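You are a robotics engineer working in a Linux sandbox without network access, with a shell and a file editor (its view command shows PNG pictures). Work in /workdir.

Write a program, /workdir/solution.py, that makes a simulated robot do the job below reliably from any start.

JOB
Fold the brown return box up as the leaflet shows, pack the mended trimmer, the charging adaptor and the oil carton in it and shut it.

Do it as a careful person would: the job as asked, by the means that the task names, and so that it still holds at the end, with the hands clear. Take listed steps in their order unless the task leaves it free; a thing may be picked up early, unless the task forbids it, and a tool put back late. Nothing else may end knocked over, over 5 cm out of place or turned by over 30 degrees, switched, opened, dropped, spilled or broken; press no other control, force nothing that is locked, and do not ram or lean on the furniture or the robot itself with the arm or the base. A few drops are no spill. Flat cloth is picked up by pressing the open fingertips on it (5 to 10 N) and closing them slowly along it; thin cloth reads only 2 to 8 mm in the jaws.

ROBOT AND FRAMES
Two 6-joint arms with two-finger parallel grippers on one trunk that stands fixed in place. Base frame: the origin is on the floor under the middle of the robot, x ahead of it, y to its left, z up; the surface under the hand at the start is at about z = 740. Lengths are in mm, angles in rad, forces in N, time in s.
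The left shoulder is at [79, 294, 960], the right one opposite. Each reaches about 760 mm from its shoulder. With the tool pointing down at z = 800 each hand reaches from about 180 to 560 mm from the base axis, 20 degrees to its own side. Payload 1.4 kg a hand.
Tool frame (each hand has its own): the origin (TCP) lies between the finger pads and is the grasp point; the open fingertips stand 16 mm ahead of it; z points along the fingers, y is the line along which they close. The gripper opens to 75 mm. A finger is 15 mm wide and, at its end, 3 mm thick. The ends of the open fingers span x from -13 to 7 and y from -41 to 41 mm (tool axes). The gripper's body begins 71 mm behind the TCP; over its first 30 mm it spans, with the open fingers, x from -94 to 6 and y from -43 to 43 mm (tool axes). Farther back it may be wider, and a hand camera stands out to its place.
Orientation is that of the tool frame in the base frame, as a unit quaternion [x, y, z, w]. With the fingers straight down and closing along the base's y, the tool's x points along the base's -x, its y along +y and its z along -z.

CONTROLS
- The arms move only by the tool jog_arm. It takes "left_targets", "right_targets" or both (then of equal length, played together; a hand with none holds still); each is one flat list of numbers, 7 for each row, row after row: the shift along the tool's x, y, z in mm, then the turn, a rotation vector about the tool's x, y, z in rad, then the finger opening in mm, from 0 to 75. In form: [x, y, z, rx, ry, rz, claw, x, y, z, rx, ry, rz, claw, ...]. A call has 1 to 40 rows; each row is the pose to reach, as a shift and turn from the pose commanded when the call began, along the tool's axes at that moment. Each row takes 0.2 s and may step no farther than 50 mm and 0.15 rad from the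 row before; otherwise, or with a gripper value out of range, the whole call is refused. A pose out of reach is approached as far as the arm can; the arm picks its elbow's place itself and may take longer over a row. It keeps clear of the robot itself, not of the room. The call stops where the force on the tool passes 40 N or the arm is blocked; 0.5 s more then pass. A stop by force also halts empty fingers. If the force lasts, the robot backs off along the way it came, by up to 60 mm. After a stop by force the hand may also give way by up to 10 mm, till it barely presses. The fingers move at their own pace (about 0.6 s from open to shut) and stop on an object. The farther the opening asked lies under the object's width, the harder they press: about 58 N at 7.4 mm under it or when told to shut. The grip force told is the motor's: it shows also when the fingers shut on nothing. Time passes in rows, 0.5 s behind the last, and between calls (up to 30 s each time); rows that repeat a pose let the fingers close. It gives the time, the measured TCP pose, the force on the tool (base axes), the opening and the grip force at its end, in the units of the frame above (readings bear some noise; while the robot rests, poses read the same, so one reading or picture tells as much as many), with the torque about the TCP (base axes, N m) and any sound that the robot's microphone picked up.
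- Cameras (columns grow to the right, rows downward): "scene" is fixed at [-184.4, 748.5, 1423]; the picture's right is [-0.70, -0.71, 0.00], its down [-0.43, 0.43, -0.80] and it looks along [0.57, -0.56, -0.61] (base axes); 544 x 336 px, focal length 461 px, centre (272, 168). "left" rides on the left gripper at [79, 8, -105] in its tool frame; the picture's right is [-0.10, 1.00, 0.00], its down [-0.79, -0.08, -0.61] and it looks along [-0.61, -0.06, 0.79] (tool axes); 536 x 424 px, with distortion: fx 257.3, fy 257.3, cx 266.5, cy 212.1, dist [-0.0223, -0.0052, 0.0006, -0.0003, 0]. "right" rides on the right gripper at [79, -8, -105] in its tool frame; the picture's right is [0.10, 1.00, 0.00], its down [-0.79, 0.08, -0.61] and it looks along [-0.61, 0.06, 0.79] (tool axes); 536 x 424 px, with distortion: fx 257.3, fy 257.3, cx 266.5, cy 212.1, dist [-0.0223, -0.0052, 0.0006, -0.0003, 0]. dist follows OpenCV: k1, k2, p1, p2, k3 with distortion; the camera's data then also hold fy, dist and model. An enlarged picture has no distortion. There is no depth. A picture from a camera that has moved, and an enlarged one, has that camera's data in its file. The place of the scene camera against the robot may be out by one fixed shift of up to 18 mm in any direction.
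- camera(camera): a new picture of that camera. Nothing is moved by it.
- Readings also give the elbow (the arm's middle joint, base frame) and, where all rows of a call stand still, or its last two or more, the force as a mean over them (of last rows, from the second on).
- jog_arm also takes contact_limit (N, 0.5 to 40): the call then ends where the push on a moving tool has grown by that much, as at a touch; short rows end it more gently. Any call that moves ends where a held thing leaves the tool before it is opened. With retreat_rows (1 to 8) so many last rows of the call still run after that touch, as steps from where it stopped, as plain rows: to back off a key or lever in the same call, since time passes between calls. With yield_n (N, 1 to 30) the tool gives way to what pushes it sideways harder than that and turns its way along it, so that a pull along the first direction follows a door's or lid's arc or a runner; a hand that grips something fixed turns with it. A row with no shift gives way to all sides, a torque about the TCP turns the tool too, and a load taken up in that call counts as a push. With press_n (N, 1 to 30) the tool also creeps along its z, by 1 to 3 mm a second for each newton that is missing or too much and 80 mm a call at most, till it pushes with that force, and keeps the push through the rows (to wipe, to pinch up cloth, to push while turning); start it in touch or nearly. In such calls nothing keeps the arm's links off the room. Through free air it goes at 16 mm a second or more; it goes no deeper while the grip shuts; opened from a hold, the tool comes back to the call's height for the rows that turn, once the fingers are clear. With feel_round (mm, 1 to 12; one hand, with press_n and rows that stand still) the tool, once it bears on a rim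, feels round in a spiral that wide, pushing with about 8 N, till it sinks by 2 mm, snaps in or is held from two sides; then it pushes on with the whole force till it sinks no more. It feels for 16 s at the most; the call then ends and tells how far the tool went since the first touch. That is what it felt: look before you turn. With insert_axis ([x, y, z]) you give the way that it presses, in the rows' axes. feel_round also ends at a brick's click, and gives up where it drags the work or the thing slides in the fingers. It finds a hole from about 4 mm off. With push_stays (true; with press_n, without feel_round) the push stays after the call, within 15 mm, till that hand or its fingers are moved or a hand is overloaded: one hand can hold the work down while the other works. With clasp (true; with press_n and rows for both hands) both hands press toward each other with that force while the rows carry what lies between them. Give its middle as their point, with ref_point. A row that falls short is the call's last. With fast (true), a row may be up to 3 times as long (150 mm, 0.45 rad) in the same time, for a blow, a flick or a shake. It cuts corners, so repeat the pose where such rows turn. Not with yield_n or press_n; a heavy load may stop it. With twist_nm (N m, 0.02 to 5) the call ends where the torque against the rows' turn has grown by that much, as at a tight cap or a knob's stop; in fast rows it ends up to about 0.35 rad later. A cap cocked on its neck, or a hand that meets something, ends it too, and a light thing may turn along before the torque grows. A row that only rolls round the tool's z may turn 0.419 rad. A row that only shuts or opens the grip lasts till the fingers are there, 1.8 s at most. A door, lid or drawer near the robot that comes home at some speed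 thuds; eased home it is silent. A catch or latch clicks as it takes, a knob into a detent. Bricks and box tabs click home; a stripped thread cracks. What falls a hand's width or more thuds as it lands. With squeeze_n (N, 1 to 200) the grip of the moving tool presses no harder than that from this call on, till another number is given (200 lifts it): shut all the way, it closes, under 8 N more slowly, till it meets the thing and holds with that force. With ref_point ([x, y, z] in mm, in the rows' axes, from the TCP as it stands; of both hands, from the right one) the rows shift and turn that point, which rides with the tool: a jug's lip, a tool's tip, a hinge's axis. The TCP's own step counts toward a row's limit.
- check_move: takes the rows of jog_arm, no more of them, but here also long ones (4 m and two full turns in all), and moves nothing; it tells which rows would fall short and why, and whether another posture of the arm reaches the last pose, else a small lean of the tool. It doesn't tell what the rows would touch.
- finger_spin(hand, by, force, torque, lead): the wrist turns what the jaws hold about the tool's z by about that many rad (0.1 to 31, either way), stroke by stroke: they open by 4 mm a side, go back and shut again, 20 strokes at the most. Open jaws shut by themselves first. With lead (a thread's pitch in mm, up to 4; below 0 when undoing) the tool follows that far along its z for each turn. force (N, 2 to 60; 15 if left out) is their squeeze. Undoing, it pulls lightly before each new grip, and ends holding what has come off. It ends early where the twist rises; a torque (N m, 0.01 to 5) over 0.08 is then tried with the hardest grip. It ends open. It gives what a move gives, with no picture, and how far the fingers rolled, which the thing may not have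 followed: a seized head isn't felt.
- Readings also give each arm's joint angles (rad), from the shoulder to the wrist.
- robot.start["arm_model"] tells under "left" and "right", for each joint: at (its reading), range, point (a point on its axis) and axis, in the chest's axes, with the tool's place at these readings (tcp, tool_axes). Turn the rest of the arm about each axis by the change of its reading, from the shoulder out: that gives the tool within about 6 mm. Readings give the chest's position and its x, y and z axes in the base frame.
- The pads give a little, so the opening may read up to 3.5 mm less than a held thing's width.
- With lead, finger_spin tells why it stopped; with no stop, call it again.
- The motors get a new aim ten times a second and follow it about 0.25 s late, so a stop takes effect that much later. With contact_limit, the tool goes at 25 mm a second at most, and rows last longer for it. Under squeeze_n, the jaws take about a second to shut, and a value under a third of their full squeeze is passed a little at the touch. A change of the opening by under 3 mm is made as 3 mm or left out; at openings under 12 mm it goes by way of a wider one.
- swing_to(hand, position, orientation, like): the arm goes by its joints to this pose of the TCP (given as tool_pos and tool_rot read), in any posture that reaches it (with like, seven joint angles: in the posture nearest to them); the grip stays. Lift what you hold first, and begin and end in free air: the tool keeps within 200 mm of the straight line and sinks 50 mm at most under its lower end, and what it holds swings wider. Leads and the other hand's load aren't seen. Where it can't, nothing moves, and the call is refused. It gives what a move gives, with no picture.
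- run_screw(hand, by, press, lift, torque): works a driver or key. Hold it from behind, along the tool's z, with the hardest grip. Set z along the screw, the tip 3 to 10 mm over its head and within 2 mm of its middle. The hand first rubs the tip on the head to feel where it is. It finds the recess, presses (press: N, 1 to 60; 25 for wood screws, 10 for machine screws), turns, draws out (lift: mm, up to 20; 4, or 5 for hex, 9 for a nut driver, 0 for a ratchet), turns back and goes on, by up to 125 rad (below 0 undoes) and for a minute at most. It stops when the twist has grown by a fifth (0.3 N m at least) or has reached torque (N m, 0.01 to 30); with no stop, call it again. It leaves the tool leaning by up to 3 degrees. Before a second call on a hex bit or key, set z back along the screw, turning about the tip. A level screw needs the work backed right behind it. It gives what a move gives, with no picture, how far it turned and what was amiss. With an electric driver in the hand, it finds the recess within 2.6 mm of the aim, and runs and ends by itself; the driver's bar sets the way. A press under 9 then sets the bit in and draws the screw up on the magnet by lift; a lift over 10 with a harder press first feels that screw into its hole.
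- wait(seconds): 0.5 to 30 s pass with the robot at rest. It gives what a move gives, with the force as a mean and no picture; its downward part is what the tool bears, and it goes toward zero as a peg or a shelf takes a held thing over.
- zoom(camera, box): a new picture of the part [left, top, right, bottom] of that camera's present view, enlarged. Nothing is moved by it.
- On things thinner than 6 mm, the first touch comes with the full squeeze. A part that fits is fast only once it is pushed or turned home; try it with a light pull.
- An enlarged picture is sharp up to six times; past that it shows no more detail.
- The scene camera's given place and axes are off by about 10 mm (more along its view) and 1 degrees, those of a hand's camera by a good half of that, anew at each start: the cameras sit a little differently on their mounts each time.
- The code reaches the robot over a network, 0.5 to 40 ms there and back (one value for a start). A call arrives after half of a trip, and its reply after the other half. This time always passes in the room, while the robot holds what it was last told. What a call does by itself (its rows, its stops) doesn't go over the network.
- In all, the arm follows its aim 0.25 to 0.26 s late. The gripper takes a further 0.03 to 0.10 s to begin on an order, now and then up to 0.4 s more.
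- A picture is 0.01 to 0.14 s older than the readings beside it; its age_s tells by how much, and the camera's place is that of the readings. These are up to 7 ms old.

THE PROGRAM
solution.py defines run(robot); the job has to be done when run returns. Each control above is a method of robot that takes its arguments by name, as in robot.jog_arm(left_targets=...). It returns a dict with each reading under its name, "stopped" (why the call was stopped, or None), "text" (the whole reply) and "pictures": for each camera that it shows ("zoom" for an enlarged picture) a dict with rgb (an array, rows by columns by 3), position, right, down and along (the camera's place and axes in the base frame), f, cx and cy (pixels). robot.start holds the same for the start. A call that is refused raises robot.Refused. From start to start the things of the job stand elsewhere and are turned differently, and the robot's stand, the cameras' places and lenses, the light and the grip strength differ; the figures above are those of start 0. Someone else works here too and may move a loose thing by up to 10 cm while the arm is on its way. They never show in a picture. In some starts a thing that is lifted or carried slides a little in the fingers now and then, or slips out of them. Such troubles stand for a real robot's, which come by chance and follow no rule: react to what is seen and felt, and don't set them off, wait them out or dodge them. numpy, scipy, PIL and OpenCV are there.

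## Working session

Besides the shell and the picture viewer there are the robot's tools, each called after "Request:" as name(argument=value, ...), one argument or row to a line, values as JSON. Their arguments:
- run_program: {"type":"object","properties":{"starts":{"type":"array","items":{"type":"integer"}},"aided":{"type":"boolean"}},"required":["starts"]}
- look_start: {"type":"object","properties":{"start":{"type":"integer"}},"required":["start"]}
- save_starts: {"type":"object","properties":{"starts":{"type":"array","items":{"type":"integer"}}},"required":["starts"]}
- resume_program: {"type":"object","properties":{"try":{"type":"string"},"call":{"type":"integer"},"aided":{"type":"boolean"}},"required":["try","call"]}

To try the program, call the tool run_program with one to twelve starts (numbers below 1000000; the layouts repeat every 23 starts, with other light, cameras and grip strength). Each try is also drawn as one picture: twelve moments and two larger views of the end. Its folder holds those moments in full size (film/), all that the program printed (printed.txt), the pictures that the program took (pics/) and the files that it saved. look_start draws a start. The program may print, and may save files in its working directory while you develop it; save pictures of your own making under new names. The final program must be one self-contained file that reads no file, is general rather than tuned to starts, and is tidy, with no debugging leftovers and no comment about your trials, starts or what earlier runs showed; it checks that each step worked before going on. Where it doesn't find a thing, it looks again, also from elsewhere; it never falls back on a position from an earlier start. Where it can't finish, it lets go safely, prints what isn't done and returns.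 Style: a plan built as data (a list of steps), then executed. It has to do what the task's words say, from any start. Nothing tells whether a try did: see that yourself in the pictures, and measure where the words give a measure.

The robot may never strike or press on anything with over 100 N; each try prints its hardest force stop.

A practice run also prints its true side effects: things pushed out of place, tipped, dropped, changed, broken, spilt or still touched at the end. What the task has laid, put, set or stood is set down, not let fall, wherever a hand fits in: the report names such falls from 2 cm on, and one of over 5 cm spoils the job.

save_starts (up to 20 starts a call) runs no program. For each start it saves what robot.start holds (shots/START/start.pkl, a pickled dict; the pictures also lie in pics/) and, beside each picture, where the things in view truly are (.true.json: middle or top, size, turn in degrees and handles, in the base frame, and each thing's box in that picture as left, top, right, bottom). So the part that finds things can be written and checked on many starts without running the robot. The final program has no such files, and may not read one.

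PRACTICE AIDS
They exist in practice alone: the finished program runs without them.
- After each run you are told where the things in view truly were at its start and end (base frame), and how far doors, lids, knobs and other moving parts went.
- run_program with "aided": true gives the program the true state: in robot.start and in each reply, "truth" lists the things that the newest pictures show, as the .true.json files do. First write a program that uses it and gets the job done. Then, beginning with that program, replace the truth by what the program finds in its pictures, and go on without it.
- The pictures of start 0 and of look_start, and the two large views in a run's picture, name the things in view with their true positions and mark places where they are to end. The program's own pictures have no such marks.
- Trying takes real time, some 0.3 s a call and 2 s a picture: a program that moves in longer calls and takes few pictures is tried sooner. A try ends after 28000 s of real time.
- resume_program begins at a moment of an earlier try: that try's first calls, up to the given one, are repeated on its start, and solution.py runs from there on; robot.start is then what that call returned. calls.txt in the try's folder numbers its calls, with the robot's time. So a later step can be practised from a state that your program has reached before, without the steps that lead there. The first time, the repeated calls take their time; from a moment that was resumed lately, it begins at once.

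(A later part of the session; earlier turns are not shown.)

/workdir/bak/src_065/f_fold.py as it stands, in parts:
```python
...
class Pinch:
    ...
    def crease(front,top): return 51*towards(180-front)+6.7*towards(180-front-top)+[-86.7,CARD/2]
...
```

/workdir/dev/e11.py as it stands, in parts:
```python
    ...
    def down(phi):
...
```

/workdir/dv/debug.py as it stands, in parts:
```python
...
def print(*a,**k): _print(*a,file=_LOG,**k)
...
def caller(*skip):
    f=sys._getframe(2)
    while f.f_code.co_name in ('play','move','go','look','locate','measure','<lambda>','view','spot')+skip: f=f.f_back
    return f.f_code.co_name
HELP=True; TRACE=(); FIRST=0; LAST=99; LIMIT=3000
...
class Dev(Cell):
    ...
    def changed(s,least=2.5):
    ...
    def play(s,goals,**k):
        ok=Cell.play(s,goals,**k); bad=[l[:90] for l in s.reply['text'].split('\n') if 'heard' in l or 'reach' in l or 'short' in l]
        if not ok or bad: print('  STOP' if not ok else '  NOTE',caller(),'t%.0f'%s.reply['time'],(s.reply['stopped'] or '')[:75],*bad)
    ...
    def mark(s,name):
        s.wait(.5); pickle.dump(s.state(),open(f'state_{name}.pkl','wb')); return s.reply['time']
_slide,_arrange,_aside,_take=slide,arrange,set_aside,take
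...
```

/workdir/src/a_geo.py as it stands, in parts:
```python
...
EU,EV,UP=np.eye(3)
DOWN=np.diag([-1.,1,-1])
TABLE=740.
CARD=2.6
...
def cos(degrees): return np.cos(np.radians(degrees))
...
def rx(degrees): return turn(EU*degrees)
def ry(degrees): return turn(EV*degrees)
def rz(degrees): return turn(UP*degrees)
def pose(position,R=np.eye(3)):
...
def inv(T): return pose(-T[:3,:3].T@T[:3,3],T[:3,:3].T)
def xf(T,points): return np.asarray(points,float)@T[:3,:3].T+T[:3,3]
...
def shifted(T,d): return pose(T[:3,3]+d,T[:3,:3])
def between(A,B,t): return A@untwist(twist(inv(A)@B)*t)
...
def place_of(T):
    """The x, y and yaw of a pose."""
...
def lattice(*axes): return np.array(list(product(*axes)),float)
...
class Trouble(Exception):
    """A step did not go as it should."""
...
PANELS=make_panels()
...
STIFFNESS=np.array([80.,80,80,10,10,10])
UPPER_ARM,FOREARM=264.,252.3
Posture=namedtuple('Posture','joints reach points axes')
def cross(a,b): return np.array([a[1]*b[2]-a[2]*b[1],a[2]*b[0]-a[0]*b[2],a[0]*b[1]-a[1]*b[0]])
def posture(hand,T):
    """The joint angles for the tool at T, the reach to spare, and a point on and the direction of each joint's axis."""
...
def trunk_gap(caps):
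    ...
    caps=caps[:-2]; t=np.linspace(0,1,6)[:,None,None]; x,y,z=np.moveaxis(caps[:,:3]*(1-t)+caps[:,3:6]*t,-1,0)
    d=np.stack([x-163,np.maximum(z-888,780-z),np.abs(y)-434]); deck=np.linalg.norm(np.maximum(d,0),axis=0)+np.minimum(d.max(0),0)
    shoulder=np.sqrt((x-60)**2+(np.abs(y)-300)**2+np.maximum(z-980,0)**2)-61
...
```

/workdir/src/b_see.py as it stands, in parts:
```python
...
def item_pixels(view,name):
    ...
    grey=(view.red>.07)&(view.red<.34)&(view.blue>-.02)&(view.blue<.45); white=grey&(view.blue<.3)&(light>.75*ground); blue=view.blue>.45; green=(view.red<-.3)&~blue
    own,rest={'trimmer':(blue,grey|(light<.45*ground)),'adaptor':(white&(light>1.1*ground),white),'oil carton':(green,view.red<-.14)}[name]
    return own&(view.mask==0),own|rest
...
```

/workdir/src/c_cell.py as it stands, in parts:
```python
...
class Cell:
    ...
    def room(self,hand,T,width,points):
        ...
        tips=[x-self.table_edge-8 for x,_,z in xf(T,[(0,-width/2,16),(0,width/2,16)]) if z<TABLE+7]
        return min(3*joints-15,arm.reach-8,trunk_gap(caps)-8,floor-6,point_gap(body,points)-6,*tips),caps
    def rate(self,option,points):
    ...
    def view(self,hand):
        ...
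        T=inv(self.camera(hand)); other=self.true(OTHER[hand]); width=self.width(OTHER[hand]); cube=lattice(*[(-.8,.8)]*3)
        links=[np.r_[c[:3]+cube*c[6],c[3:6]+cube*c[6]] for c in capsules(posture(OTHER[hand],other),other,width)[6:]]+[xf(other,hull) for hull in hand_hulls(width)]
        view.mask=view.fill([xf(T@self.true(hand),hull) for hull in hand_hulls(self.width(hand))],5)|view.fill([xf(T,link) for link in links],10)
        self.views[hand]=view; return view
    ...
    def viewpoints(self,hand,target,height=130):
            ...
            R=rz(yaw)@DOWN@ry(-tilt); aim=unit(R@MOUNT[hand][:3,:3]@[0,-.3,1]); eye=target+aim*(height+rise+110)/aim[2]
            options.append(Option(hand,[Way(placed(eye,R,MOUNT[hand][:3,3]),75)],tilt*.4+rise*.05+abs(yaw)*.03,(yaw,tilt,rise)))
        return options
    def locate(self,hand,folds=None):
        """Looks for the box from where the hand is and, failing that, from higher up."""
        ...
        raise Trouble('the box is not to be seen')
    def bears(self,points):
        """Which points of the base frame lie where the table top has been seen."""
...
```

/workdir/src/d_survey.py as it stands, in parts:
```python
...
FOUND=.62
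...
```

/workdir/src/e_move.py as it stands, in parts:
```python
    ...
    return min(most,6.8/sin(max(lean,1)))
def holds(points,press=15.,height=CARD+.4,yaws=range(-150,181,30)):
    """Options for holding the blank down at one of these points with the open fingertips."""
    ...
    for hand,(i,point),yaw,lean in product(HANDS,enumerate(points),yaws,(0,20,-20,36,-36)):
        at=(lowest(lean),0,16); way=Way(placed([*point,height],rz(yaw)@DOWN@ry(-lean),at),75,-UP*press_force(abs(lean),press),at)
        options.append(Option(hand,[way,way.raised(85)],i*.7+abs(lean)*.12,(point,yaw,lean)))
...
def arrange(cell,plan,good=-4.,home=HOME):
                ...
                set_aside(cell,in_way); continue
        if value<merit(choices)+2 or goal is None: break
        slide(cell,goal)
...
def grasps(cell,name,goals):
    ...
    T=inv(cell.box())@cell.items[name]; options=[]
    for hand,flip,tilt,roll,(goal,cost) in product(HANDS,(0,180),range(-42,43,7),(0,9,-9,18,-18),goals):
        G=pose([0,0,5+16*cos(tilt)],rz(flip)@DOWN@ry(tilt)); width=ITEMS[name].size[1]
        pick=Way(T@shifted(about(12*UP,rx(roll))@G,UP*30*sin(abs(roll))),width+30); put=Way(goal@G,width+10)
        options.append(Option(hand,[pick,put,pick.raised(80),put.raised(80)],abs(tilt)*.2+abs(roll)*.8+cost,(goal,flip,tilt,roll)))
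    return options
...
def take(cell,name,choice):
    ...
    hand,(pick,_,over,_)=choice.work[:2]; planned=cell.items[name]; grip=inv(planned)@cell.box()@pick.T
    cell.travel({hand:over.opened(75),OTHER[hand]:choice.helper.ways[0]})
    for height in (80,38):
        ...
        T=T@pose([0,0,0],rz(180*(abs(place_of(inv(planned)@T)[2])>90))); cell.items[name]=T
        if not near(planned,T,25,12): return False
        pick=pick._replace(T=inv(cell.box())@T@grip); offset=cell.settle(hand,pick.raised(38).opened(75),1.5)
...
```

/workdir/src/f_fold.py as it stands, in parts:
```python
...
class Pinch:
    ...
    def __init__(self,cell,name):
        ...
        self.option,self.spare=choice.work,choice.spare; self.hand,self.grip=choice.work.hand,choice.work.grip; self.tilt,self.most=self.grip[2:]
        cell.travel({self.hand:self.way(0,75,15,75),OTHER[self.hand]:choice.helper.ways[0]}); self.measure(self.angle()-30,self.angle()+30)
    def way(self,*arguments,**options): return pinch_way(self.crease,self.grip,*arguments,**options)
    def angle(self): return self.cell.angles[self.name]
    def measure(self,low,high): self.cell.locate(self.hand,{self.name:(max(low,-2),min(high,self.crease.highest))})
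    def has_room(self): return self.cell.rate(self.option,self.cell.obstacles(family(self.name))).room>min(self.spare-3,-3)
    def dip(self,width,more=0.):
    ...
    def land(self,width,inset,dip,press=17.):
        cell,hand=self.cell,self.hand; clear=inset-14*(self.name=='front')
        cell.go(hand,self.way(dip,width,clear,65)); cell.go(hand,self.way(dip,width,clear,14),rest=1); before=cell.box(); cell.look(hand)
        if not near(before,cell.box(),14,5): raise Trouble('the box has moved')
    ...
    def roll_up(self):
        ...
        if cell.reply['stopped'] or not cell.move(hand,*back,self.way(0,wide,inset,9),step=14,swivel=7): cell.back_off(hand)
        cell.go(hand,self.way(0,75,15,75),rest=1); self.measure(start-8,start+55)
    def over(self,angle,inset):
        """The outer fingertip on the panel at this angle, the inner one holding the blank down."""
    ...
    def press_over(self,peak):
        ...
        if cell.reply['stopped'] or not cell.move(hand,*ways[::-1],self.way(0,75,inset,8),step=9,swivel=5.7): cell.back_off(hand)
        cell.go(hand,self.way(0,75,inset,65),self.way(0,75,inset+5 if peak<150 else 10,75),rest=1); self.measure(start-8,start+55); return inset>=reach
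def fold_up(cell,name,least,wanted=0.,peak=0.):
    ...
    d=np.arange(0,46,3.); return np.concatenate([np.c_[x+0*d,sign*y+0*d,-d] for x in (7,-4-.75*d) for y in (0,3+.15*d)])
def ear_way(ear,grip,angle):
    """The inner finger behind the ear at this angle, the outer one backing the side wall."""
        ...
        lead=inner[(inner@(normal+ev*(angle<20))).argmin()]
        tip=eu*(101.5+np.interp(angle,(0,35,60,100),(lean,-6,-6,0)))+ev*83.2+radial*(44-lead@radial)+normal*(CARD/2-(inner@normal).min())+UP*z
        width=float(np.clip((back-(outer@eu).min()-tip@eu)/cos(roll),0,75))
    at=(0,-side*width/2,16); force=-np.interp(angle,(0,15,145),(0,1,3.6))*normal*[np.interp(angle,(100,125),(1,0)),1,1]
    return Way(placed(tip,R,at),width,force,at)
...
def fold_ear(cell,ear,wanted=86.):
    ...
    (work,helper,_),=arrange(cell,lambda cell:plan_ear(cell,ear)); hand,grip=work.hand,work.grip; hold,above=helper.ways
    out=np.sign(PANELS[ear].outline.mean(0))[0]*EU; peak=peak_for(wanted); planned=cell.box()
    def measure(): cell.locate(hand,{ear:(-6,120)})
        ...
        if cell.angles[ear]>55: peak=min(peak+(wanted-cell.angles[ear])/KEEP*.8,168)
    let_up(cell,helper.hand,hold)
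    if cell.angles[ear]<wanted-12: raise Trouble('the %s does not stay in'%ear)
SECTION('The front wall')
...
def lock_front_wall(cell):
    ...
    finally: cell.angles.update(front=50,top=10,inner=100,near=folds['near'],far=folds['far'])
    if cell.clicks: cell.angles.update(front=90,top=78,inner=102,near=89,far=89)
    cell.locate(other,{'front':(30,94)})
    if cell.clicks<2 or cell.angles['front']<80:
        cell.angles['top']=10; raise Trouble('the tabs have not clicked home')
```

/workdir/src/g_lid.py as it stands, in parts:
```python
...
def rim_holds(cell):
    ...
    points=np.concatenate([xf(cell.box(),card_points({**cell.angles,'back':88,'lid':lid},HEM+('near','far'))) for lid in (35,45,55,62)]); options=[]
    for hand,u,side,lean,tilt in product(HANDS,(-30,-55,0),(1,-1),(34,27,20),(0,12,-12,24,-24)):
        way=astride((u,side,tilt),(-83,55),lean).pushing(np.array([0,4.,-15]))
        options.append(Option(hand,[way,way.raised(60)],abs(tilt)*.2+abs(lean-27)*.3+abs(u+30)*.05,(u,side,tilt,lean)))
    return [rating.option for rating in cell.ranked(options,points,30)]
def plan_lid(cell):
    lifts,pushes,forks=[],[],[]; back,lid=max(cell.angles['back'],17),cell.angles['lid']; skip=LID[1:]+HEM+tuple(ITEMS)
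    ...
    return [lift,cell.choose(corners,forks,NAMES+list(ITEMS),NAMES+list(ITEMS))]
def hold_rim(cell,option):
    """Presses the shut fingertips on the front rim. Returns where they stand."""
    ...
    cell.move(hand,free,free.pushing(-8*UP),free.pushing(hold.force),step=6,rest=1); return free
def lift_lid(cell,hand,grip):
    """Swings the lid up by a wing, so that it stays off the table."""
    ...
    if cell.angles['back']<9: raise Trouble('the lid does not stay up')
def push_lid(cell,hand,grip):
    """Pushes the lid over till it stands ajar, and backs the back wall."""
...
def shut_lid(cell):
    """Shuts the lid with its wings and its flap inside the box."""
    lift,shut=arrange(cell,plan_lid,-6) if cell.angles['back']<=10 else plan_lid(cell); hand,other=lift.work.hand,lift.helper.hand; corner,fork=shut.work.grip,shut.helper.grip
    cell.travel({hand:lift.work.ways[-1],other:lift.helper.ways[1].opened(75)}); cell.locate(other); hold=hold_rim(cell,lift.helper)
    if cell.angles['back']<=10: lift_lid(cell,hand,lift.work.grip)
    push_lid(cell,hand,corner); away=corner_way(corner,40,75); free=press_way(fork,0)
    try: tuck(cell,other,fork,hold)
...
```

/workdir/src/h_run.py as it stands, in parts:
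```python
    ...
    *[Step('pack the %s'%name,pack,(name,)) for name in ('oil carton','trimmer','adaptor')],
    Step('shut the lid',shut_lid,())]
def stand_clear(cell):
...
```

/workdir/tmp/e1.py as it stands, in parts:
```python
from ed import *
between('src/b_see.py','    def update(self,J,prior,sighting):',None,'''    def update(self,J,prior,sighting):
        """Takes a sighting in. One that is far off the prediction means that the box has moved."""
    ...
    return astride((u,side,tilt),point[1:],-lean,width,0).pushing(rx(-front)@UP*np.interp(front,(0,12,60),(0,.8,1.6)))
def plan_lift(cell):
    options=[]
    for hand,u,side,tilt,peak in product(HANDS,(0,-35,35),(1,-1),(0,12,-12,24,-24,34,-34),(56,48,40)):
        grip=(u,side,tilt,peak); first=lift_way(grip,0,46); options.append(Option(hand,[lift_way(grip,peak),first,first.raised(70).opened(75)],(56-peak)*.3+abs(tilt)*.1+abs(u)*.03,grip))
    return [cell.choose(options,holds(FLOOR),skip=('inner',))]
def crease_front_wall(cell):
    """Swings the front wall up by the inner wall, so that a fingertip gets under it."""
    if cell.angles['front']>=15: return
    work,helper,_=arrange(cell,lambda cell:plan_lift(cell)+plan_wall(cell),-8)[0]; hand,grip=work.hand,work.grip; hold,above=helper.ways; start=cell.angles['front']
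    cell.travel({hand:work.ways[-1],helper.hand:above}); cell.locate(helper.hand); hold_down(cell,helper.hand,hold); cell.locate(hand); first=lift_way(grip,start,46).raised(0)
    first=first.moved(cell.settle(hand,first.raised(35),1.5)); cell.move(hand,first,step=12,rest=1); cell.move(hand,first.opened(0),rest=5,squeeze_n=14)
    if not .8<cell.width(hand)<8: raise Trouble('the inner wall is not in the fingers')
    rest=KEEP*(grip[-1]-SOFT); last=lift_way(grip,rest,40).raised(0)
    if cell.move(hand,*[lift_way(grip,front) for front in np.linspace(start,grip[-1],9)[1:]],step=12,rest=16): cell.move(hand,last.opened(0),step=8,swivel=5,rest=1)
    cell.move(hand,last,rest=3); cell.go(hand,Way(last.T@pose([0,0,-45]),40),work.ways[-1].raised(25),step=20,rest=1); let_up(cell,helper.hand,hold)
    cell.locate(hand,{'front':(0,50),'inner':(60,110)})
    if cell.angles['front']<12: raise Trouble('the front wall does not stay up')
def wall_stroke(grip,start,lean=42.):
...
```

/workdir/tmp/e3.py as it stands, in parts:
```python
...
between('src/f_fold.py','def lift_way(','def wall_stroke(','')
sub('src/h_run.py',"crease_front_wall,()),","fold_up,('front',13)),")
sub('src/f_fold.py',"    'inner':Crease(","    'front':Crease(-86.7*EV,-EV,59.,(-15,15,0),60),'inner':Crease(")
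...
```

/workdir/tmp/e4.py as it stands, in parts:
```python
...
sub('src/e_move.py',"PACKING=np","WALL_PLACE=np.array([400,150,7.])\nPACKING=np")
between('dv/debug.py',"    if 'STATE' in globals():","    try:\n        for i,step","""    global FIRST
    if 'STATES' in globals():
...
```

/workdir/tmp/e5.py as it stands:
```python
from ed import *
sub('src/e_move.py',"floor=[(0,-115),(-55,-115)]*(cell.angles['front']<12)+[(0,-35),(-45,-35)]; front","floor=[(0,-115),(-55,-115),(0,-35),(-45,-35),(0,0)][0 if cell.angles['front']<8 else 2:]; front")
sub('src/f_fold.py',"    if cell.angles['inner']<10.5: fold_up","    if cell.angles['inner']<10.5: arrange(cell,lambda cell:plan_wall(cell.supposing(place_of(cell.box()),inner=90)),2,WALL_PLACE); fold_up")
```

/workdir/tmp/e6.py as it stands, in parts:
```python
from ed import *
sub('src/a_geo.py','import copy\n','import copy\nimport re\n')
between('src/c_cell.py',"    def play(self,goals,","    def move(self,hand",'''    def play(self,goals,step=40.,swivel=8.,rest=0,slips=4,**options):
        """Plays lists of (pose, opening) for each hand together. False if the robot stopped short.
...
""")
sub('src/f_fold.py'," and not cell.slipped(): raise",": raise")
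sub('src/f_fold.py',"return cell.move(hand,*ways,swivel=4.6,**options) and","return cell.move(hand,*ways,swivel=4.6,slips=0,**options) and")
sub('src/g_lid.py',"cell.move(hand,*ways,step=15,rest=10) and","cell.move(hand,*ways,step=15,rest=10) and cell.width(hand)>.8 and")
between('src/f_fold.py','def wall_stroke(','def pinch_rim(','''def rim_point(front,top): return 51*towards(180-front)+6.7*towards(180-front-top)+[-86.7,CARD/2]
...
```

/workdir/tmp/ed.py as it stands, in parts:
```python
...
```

View /workdir/tmp/i.png

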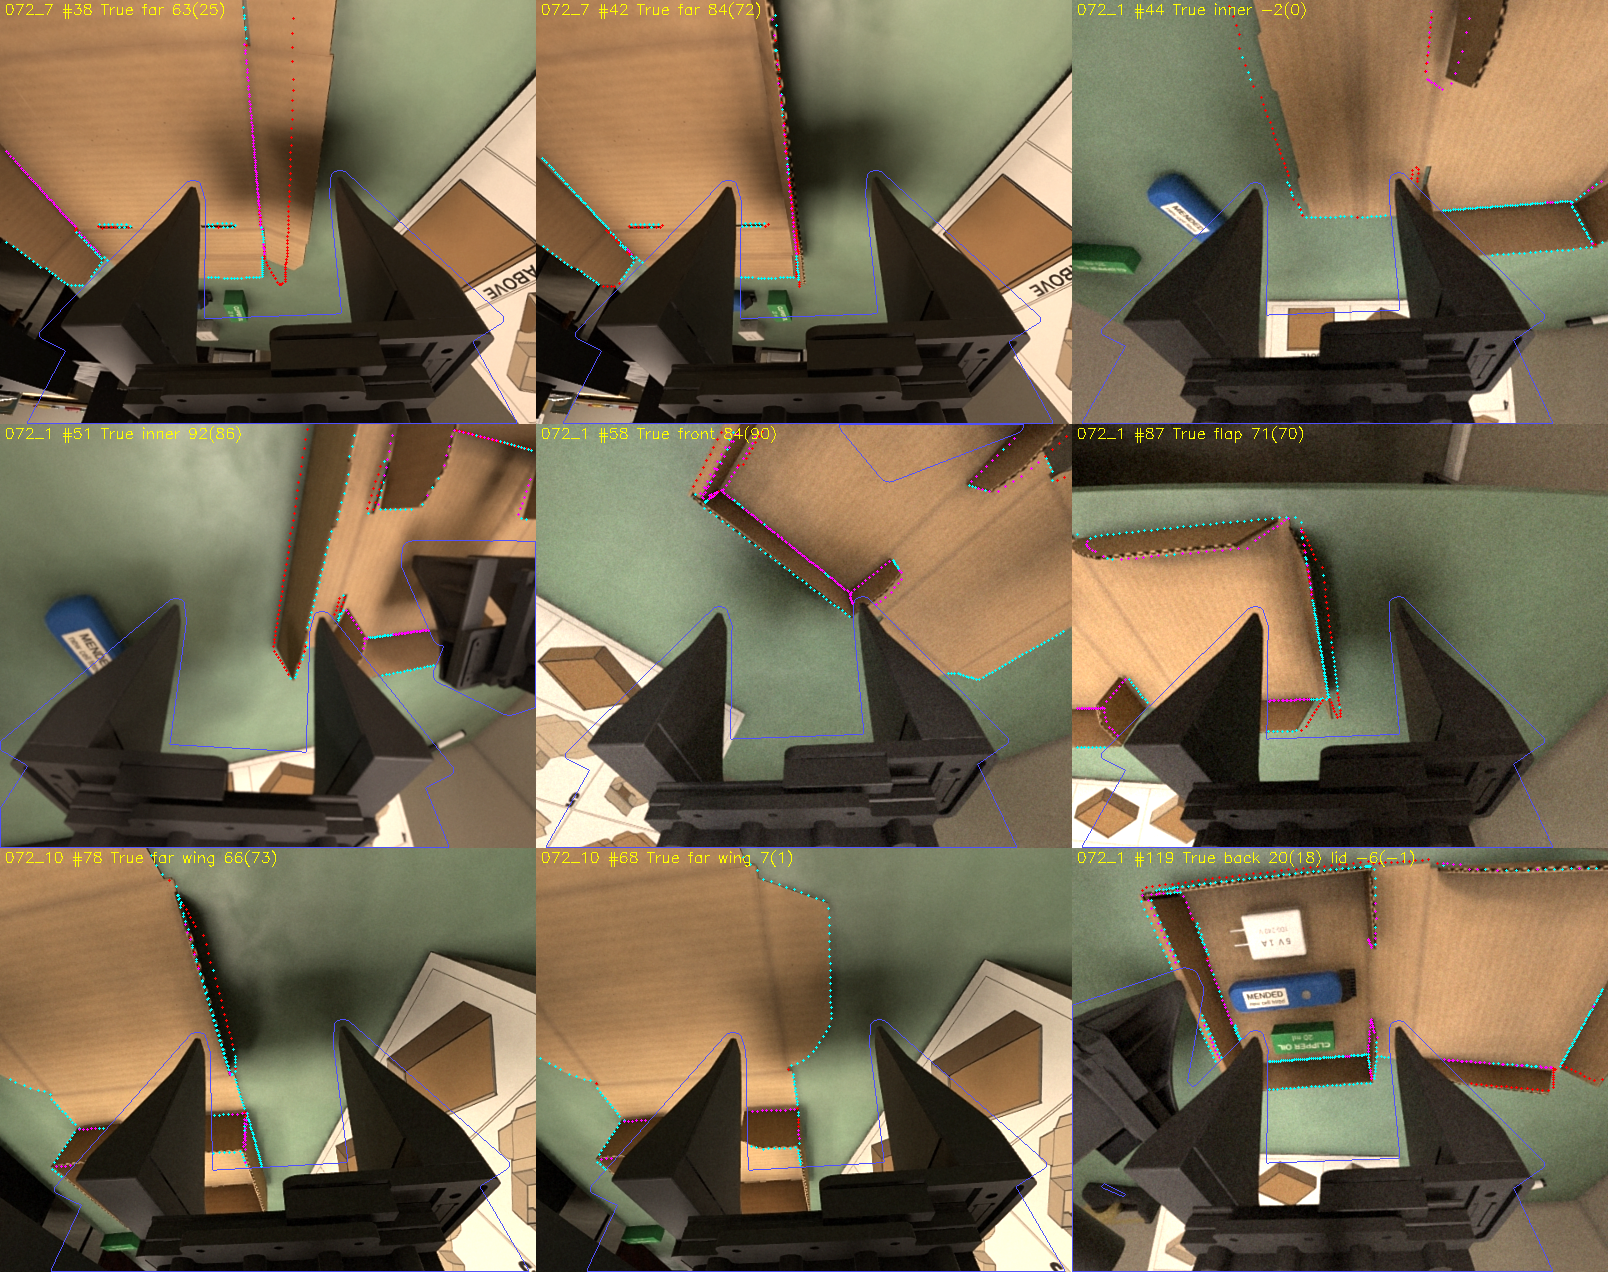

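```bash
cd /workdir; PYTHONPATH=tmp python3 - <<'P'
from ed import *
f='src/f_fold.py'
sub(f,"""choice.helper.ways[0]}); self.measure(self.angle()-30,self.angle()+30)""","""choice.helper.ways[0]})
        if self.angle(): self.measure(self.angle()-30,self.angle()+40,self.angle())
        else: cell.locate(self.hand)""")
sub(f,"""    def measure(self,low,high): self.cell.locate(self.hand,{self.name:(max(low,-2),min(high,self.crease.highest))})
""","""    def measure(self,low,high,expected):
        \"\"\"Measures the fold from a side on which the panel is not seen edge-on.\"\"\"
        self.cell.go(self.hand,self.way(0,75,80 if 50<expected<84 else 10,78),rest=1); self.cell.locate(self.hand,{self.name:(max(low,-2),min(high,self.crease.highest))})
""")
sub(f,"""clear=inset-14*(self.name=='front')
        cell.go(hand,self.way(dip,width,clear,65)); cell.go(hand,self.way(dip,width,clear,14),rest=1); before""","""span=self.crease.reach*cos(self.angle())+17; wide=np.clip(inset+span,width,75); clear=min(inset-14*(self.name=='front'),wide-span)
        cell.go(hand,self.way(dip,wide,clear,68),rest=1); cell.go(hand,self.way(dip,wide,clear,14),rest=1); before""")
sub(f,"cell.go(hand,self.way(0,75,15,75),rest=1); self.measure(start-8,start+55)\n    def over","cell.go(hand,self.way(0,75,10,72)); self.measure(start-8,start+55,start*1.9+3)\n    def over")
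sub(f,"cell.go(hand,self.way(0,75,inset,65),self.way(0,75,inset+5 if peak<150 else 10,75),rest=1); self.measure(start-8,start+55); return","cell.go(hand,self.way(0,75,inset,68)); self.measure(15,start+55,KEEP*(peak-SOFT)-6); return")
# ears
sub(f,"def ear_way(ear,grip,angle):","def ear_way(ear,grip,angle,radius=44.):")
sub(f,"radial*(44-lead@radial)","radial*(radius-lead@radial)")
sub(f,"force=-np.interp(angle,(0,15,145),(0,1,3.6))*normal","force=-np.interp(angle,(0,15,145),(0,44,158))/radius*normal")
between(f,"    out=np.sign(PANELS[ear].outline.mean(0))[0]*EU;","    let_up(cell,helper.hand,hold)\n    if cell.angles[ear]",'''    out=np.sign(PANELS[ear].outline.mean(0))[0]*EU; peak=peak_for(wanted); planned=cell.box(); radius=44.
    def released(way): return Way(shifted(way.T,out*(6-(75-way.width)/2)),75)
    cell.travel({hand:released(work.ways[2]).raised(60),helper.hand:above}); cell.locate(helper.hand)
    if not near(planned,cell.box(),20,6): raise Trouble('the box has moved')
    hold_down(cell,helper.hand,hold); cell.locate(hand)
    for _ in range(3):
        start=cell.angles[ear]-14; first=ear_way(ear,grip,start,radius).raised(0); cell.go(hand,first.raised(55),rest=1)
        cell.move(hand,first.moved(cell.settle(hand,first.raised(40),2)),step=15); ways=[ear_way(ear,grip,angle,radius) for angle in np.arange(peak,start,-9)[::-1]]
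        if not cell.move(hand,*ways,step=10,rest=22,squeeze_n=60): raise Trouble('the hand is blocked at the %s'%ear)
        wide=released(ways[-1]); cell.move(hand,wide,step=5,rest=2); cell.go(hand,wide.raised(60),step=20,rest=1); cell.locate(hand,{ear:(-6,120)})
        if cell.angles[ear]>wanted-7: break
        if cell.angles[ear]>55: peak=min(peak+(wanted-cell.angles[ear])/KEEP*.8,168)
        else: radius-=8
''')
# lock check
between(f,"    if cell.clicks: cell.angles.update(front=90,top=78",None,'''    if cell.clicks: cell.angles.update(front=90,top=78,inner=102,near=89,far=89)
    cell.overlook(other,{'front':(30,94)})
    if cell.clicks<2 or cell.angles['front']<72:
        cell.angles['top']=10; raise Trouble('the tabs have not clicked home')
    cell.angles['front']=90
''')
f='src/c_cell.py'
between(f,"    def locate(self,hand,folds=None):","    def bears(",'''    def overlook(self,hand,folds=None):
        """Looks at the box from high above it, from several sides if need be."""
        for rating in self.ranked(self.viewpoints(hand,40*EV,170),self.obstacles())[:9:4]:
            self.travel({hand:rating.option.ways[0]})
            if self.look(hand,folds,far=True): return
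        raise Trouble('the box is not to be seen')
    def locate(self,hand,folds=None):
        """Looks for the box from where the hand is and, failing that, from higher up."""
        if self.look(hand,folds): return
        start=Way(inv(self.box())@self.true(hand),self.opening[hand]); self.overlook(hand,folds); self.travel({hand:start})
''')
sub(f,"""            options.append(Option(hand,[Way(placed(eye,R,MOUNT[hand][:3,3]),75)],tilt*.4""","""            if xf(self.box(),target+(eye-target)*(DECK[2]-TABLE)/eye[2])[0]>DECK[0]+20: options.append(Option(hand,[Way(placed(eye,R,MOUNT[hand][:3,3]),75)],tilt*.4""")
sub(f,"[xf(other,hull) for hull in hand_hulls(width)]\n","[xf(other,hull) for hull in hand_hulls(width)]+[DECK_HULL]\n")
f='src/a_geo.py'
sub(f,"UPPER_ARM,FOREARM=264.,252.3\n","UPPER_ARM,FOREARM=264.,252.3\nDECK=np.array([163.,434,888])\nDECK_HULL=lattice(np.linspace(.1,1,10),np.linspace(-1,1,29),(.89,1))*DECK\n")
sub(f,"d=np.stack([x-163,np.maximum(z-888,780-z),np.abs(y)-434])","d=np.stack([x-DECK[0],np.abs(y)-DECK[1],np.maximum(z-DECK[2],780-z)])")
f='src/b_see.py'
sub(f,"""    own,rest={'trimmer'""","""    patches=cv2.connectedComponents((green|(light>1.5*ground)&(view.card<0)).astype(np.uint8))[1]; green=np.bincount(patches[green],minlength=patches.max()+1)[patches]>40
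    own,rest={'trimmer'""")
f='src/e_move.py'
sub(f,"def holds(points,press=15.,height=CARD+.4,yaws=range(-150,181,30)):","def holds(points,press=15.,height=CARD+.4,yaws=range(-150,181,30),width=75.):")
sub(f,"DOWN@ry(-lean),at),75,-UP*press_force","DOWN@ry(-lean),at),width,-UP*press_force")
sub(f,"if value<merit(choices)+2 or goal is None: break","if goal is None or value<merit(choices)+2 or near(cell.box(),goal,9,3): break")
between(f,"    cell.travel({hand:over.opened(75),OTHER[hand]:choice.helper.ways[0]})","        if not near(planned,T,25,12)","""    ways={hand:over.opened(75),OTHER[hand]:choice.helper.ways[0]}; cell.travel(ways)
    for first in (True,False):
        T,quality=cell.spot(cell.view(hand),cell.camera(hand),name)
        if quality>FOUND-.15: cell.items[name]=T
        elif first: find(cell,name); cell.travel(ways)
        T=cell.items[name]; T=cell.items[name]=T@pose([0,0,0],rz(180*(abs(place_of(inv(planned)@T)[2])>90)))
""")
f='src/g_lid.py'
between(f,"def plan_lid(cell):","def hold_rim(",'''def plan_lift(cell):
    lifts=[]
    for su,side,v,last in product((1,-1),(1,-1),(235,220),(48,40,32)):
        grip=(su,side,v,last); first=wing_way(grip,0,40)
        lifts.append(Option('left',[first,wing_way(grip,last),wing_way(grip,last+20),first.raised(60)],(48-last)*.5+(235-v)*.1,grip))
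    adaptor=cell.packed['adaptor'][:2,3]; presses=holds([adaptor],12,CARD+ITEMS['adaptor'].size[2],width=16.)
    return cell.choose(lifts,presses,LID[1:],('adaptor',))
def plan_lid(cell):
    pushes,forks=[],[]; back,lid=max(cell.angles['back'],17),cell.angles['lid']; everything=NAMES+list(ITEMS)
    for u,yaw,first,tilt in product((0,30,-30),(0,180),(48,42,36),(0,12,-12,24,-24)):
        grip=(u,yaw,first,tilt); start=push_way(grip,back,lid,25)
        pushes.append(Option('left',[corner_way(grip,40,75),start.moved(25*EV).raised(110),start.moved(25*EV),push_way(grip,56,14),push_way(grip,86,20)],(48-first)*.5+abs(u)*.1+abs(tilt)*.3,grip))
    for grip in product((0,25,-25),(1,-1),(0,12,-12,24,-24)):
        forks.append(Option('right',[fork_way(grip,33,40).raised(20),fork_way(grip,22,104),fork_way(grip,12,101),press_way(grip,0).pushing(-12*UP)],abs(grip[0])*.15+abs(grip[2])*.3,grip))
    ratings=cell.ranked(pushes,cell.obstacles(LID+('back',)),20); corners=[r.option._replace(ways=r.option.ways[:1],cost=r.option.cost+max(4-r.room,0)) for r in ratings]
    return [cell.choose(rim_holds(cell),skip=HEM+tuple(ITEMS)),cell.choose(corners,forks,everything,everything)]
''')
sub(f,"for hand,u,side,lean,tilt in product(HANDS,(-30,-55,0)","for u,side,lean,tilt in product((-30,-55,0)")
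sub(f,"options.append(Option(hand,[way,way.raised(60)]","options.append(Option('right',[way,way.raised(60)]")
between(f,"def lift_lid(cell,hand,grip):","def push_lid(",'''def lift_lid(cell):
    """Swings the lid up by a wing, so that it stays off the table. The other hand weighs the box down."""
    if cell.angles['back']>=10: return
    (work,helper,_),_,_=arrange(cell,lambda cell:[plan_lift(cell),*plan_lid(cell)],-6); hand,grip=work.hand,work.grip; hold,above=helper.ways
    cell.travel({hand:work.ways[-1].opened(75),helper.hand:above.opened(75)}); cell.locate(helper.hand); hold_down(cell,helper.hand,hold)
    cell.locate(hand); first=wing_way(grip,0,40); first=first.moved(cell.settle(hand,first.raised(45)))
    cell.move(hand,first,step=12,rest=1); cell.move(hand,first.opened(0),rest=6,squeeze_n=14)
    if not .8<cell.width(hand)<8: raise Trouble('the wing is not in the fingers')
    ways=[wing_way(grip,total).pushing(rx(total)@UP*np.interp(total,(0,15,90),(0,1.2,3))) for total in np.arange(5,grip[-1]+21,5)]; last=wing_way(grip,22,40)
    lifted=cell.move(hand,*ways,step=15,rest=12) and cell.width(hand)>.8 and cell.move(hand,*[way.raised(0) for way in ways[:3:-1]],step=15,rest=1)
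    if lifted: cell.move(hand,last,rest=3); cell.go(hand,Way(last.T@pose([0,0,-60]),75),step=15,rest=1)
    else: cell.back_off(hand)
    cell.angles['back']=17; let_up(cell,helper.hand,hold); cell.travel({helper.hand:Way(inv(cell.box())@PARK[helper.hand][0],75)}); cell.overlook(hand,{'back':(0,44)})
    if cell.angles['back']<10: raise Trouble('the lid does not stay up')
''')
between(f,"    lift,shut=arrange(cell,plan_lid,-6) if","    push_lid(cell,hand,corner)","""    rim,shut=plan_lid(cell); hand,other,corner,fork=shut.work.hand,shut.helper.hand,shut.work.grip,shut.helper.grip
    cell.travel({hand:rim.helper.ways[0],other:rim.work.ways[1].opened(75)}); cell.locate(other); hold=hold_rim(cell,rim.work)
""")
sub('src/h_run.py',"    Step('shut the lid'","    Step('raise the lid',lift_lid,()),\n    Step('shut the lid'")
P
cat > tmp/w7.py <<'P'
import sys; sys.path.insert(0,'.')
from tl import *
def state(run,m):
    c=Cell.__new__(Cell); d=pickle.load(open(f'runs/{run}/state_{m}.pkl','rb')); c.tracker=Tracker(); c.tracker.__dict__.update(d.pop('tracker')); c.__dict__.update(d); c.views={}; return c
def brief(r): return [(x.work.hand,x.work.grip,x.helper.grip,round(x.spare)) for x in r]
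if __name__=='__main__':
    for run in ('072_start1','072_start17'):
        c=state(run,15); t=time.time(); print(place_of(c.box()),brief([plan_lift(c),*plan_lid(c)]),time.time()-t,place_of(c.packed['adaptor']))
    c=state('072_start10',12); print(place_of(c.items['oil carton']),c.table_edge)
    class Got(Exception): pass
    import tl
    def fake(cell,name,choice,h):
        print(choice.work.hand,choice.work.grip[1:],choice.spare,place_of(cell.box()@choice.work.grip[0]))
        for w in choice.work.ways:
            T=cell.box()@w.T; a=posture('right',T); caps=capsules(a,T,75); print(T[:3,3],a.joints,'trunk',trunk_gap(caps),[round(trunk_gap(np.array([k,k,k]))) for k in caps])
        raise Got
    tl.carry=fake
    try: set_aside(c,'oil carton')
    except Got: pass
P
python3 tmp/w7.py; python3 tmp/w3.py 072_10:100,103,105,101,104,102
```

```text
[418.4 110.8   6.5] [('left', (1, -1, 235, 32), (array([-60.7,   4.3]), 0, 20), 24), ('right', (-30, 1, 0, 27), None, 25), ('left', (0, 0, 48, 12), (0, 1, 12), 25)] 0.9432847499847412 [-60.7   4.3  89.8]
[411.7 110.1   3.3] [('left', (1, -1, 235, 40), (array([-57.7,   3.1]), 90, 36), 20), ('right', (-30, 1, 0, 27), None, 25), ('left', (0, 0, 48, 12), (0, 1, 0), 25)] 0.9586732387542725 [-57.7   3.1  89.8]
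[ 185.  -142.    14.6] 150.0
right (0, 21, 0) -0.9267954168217898 [ 390.  -340.    14.6]
[ 185.  -142.   759.9] [ 39.5  34.6 124.7  39.9  98.7  23.5] trunk 13.264554709607069 [18, 37, 23, 56, 25, 56, 68, 13, 93, 101, 115, 150, -88]
[ 390.  -340.   759.9] [ -2.   56.7  79.6  63.8  84.1 -15.5] trunk 180.40427273222633 [212, 232, 228, 261, 230, 261, 273, 180, 297, 294, 324, 216, -88]
[ 185.  -142.   839.9] [ 39.5  21.1 121.1  57.   98.7  23.5] trunk 4.935719608529951 [5, 25, 24, 56, 33, 60, 72, 82, 130, 149, 167, 190, -88]
[ 390.  -340.   839.9] [ -2.   48.1  75.9  76.2  84.1 -15.5] trunk 207.80309255871114 [210, 230, 228, 261, 231, 262, 275, 208, 312, 317, 350, 211, -88]
```

View /workdir/tmp/i.png

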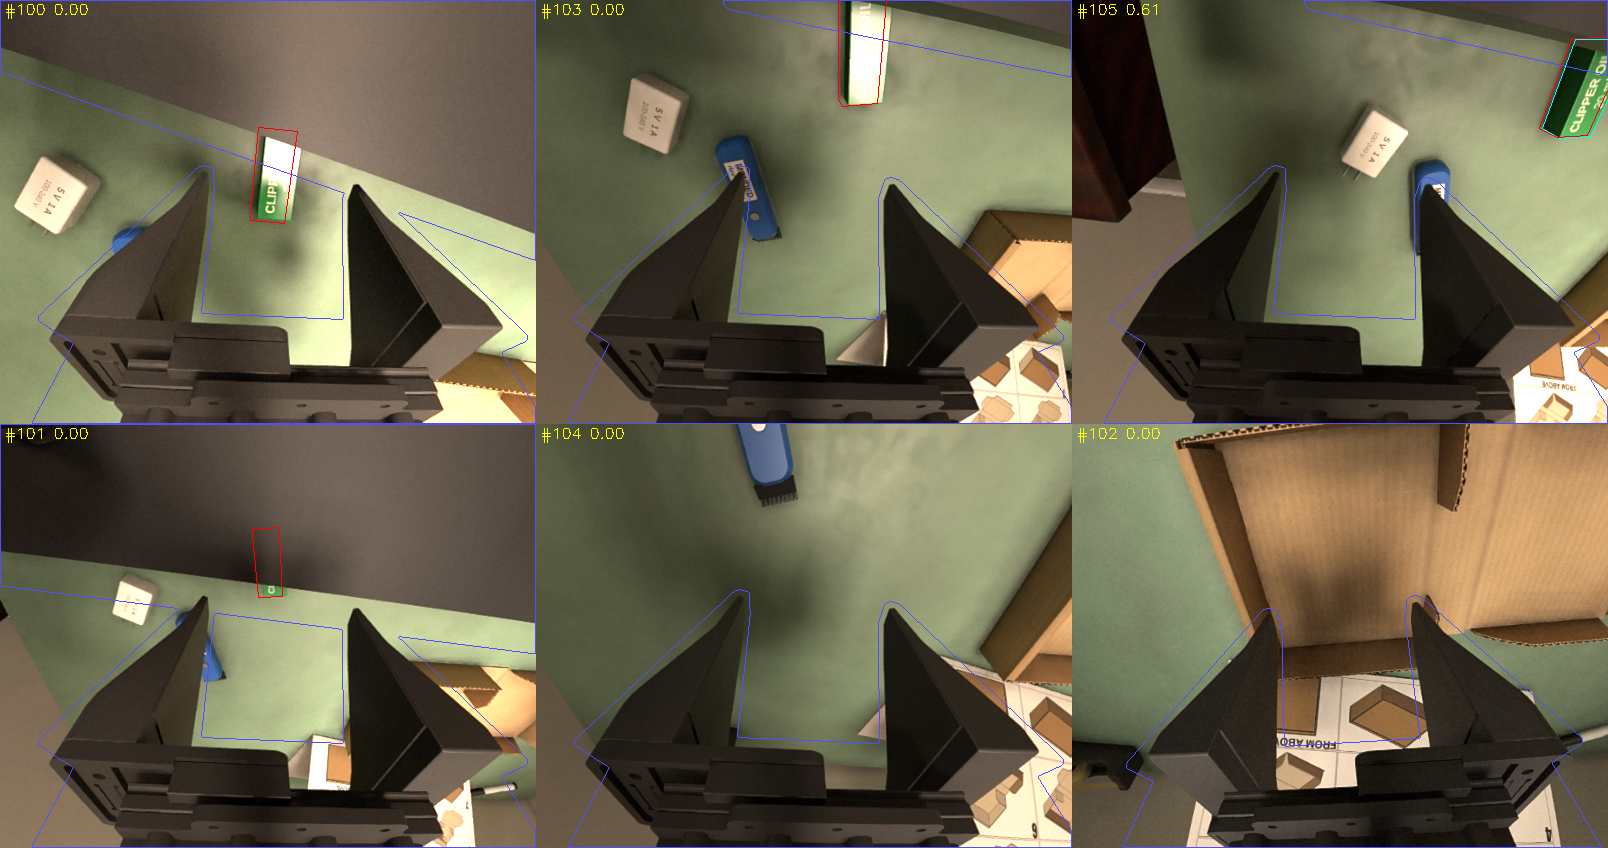

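```bash
cd /workdir; PYTHONPATH=tmp python3 - <<'P'
from ed import *
sub('src/c_cell.py',"+[DECK_HULL]\n","\n")
sub('src/a_geo.py',"DECK_HULL=lattice(np.linspace(.1,1,10),np.linspace(-1,1,29),(.89,1))*DECK\n","")
f='src/e_move.py'
sub(f,"""    for hand,flip,tilt,roll,(goal,cost) in product(HANDS,(0,180),range(-42,43,7),(0,9,-9,18,-18),goals):
        G=pose([0,0,5+16*cos(tilt)],rz(flip)@DOWN@ry(tilt)); width=ITEMS[name].size[1]
""","""    length,width,_=ITEMS[name].size; off=min(length/4,18); variants=[(roll,0) for roll in (0,9,-9,18,-18)]+[(0,off),(0,-off)]
    for hand,flip,tilt,(roll,along),(goal,cost) in product(HANDS,(0,180),range(-42,43,7),variants,goals):
        G=pose([along,0,5+16*cos(tilt)],rz(flip)@DOWN@ry(tilt))
""")
sub(f,"abs(roll)*.8+cost,(goal,flip,tilt,roll))","abs(roll)*.8+bool(along)*6+cost,(goal,flip,tilt,roll,along))")
sub('src/c_cell.py',"trunk_gap(caps)-8,","trunk_gap(caps)-12,")
sub('dv/debug.py',"""        ok=Cell.play(s,goals,**k);""","""        who=caller('follow','settle'); n=len(next(iter(goals.values())))
        if n>8 and len(goals)==1 and (who=='lift_lid' or who=='fold_ear' and s.ears>1):
            (h,g),=goals.items(); out=[]
            for i in range(0,n,4):
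                ok=Cell.play(s,{h:g[i:i+4]},**{**k,'rest':k.get('rest',0) if i+4>=n else 0}); s.robot.camera(camera=h); s.robot.camera(camera='scene') if who=='lift_lid' else 0
                out.append('%s|%s z%.0f'%((s.box()[:3,:3].T@(g[min(i+3,n-1)][0]-s.reading(h))[:3,3]),s.changed(1.5),s.T['']['centre'][2]-741))
                if not ok: break
            print('    >',who,*out); return ok
        if n>8 and who=='fold_ear': s.ears+=1
        ok=Cell.play(s,goals,**k);""") if False else None
sub('dv/debug.py',"""        ok=Cell.play(s,goals,**k);""","""        who=caller('follow','settle'); n=len(next(iter(goals.values())))
        if n>8 and who=='fold_ear': s.ears+=1
        if HELP and n>8 and (who=='lift_lid' and 'rest' in k and k['rest']>5 or who=='fold_ear' and s.ears>1):
            (h,g),=goals.items(); out=[]
            for i in range(0,n,4):
                ok=Cell.play(s,{h:g[i:i+4]},**{**k,'rest':k.get('rest',0) if i+4>=n else 0}); s.robot.camera(camera='scene' if who=='lift_lid' else h)
                out.append('%s|%s z%.0f'%((s.box()[:3,:3].T@(g[min(i+3,n-1)][0]-s.reading(h))[:3,3]),s.changed(1.5),s.T['']['centre'][2]-741))
                if not ok: break
            print('    >',who,*out); return ok
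        ok=Cell.play(s,goals,**k);""")
sub('dv/debug.py',"        s.wait(.5); pickle","        s.ears=0; s.wait(.5); pickle")
sub('dv/debug.py',"'look','locate','measure'","'look','locate','overlook','measure'")
P
python3 tmp/w7.py | tail -6; python3 tmp/w3.py 072_10:100,103,105,101,104,102; timeout 200 python3 ts.py 0 7 11 12 16 2>&1 | cut -c1-220
```

```text
[ 185.  -142.    14.6] 150.0
right (0, 28, 0, 18.0) 11.204381664399648 [ 390.  -340.    49.6]
[ 202.5 -137.4  759.1] [ 36.9  43.  113.6  49.5 100.3  19.9] trunk 30.262029426913273 [34, 51, 47, 80, 50, 81, 94, 30, 125, 132, 146, 178, -88]
[ 401.7 -326.3  759.1] [  8.5  58.   81.1  62.8  72.1 -37.5] trunk 203.71286202888757 [204, 264, 204, 303, 208, 303, 265, 219, 286, 285, 311, 217, -88]
[ 202.5 -137.4  839.1] [ 36.9  30.5 111.4  64.3 100.3  19.9] trunk 21.06689668975139 [21, 41, 47, 80, 53, 83, 95, 96, 150, 167, 185, 201, -88]
[ 401.7 -326.3  839.1] [  8.5  48.7  78.5  74.7  72.1 -37.5] trunk 201.95584267299387 [202, 262, 204, 303, 209, 303, 266, 244, 299, 305, 335, 212, -88]
0 box [ 3.2  2.2 -0.4] edge 240.0 foot [[648, 73], [644, 507]] {'t': [-9, -1, 0], 'a': [-10, -2, -2], 'o': [3, 11, -1]} n 2 2s
     t0.94 t0.76 t0.00 t0.00 a0.00 a0.00 a0.95 a0.69 o0.96 o0.91 o0.95 o0.95
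7 box [ 0.5  4.1 -0. ] edge 240.0 foot [[653, 103], [676, 532]] {'t': [18, -2, 3], 'a': [-8, -5, -2], 'o': [3, 1, 0]} n 2 3s
     t0.94 t0.64 t0.50 t0.37 a0.96 a0.97 a0.00 a0.97 o0.69 o0.85 o0.93 o0.91
11 box [-2.  -4.6  0.1] edge 275.0 foot [[780, -75], [727, 350]] {'t': [-1, 0, -1], 'a': [-5, -3, 0], 'o': [1, -1, 1]} n 2 2s
     t0.78 t0.00 t0.91 t0.74 a0.94 a0.76 a0.98 a0.93 o0.65 o0.86 o0.97 o0.92
12 box [-2.6  5.4  0.5] edge 290.0 foot [[687, -51], [737, 376]] {'t': [4, -2, -1], 'a': [-11, 1, 0], 'o': [-2, -6, 3]} n 2 2s
     t0.13 t0.00 t0.96 t0.74 a0.77 a0.67 a0.79 a0.72 o0.00 o0.93 o0.92 o0.90
16 box [ 1.9 -5.2 -0.4] edge 330.0 foot [[818, 3], [744, 432]] {'t': [6, -1, 0], 'a': [-16, -2, 1], 'o': [0, -1, 0]} n 2 2s
     t0.78 t0.72 t0.92 t0.75 a0.00 a0.68 a0.68 a0.59 o0.87 o0.92 o0.00 o0.92
```

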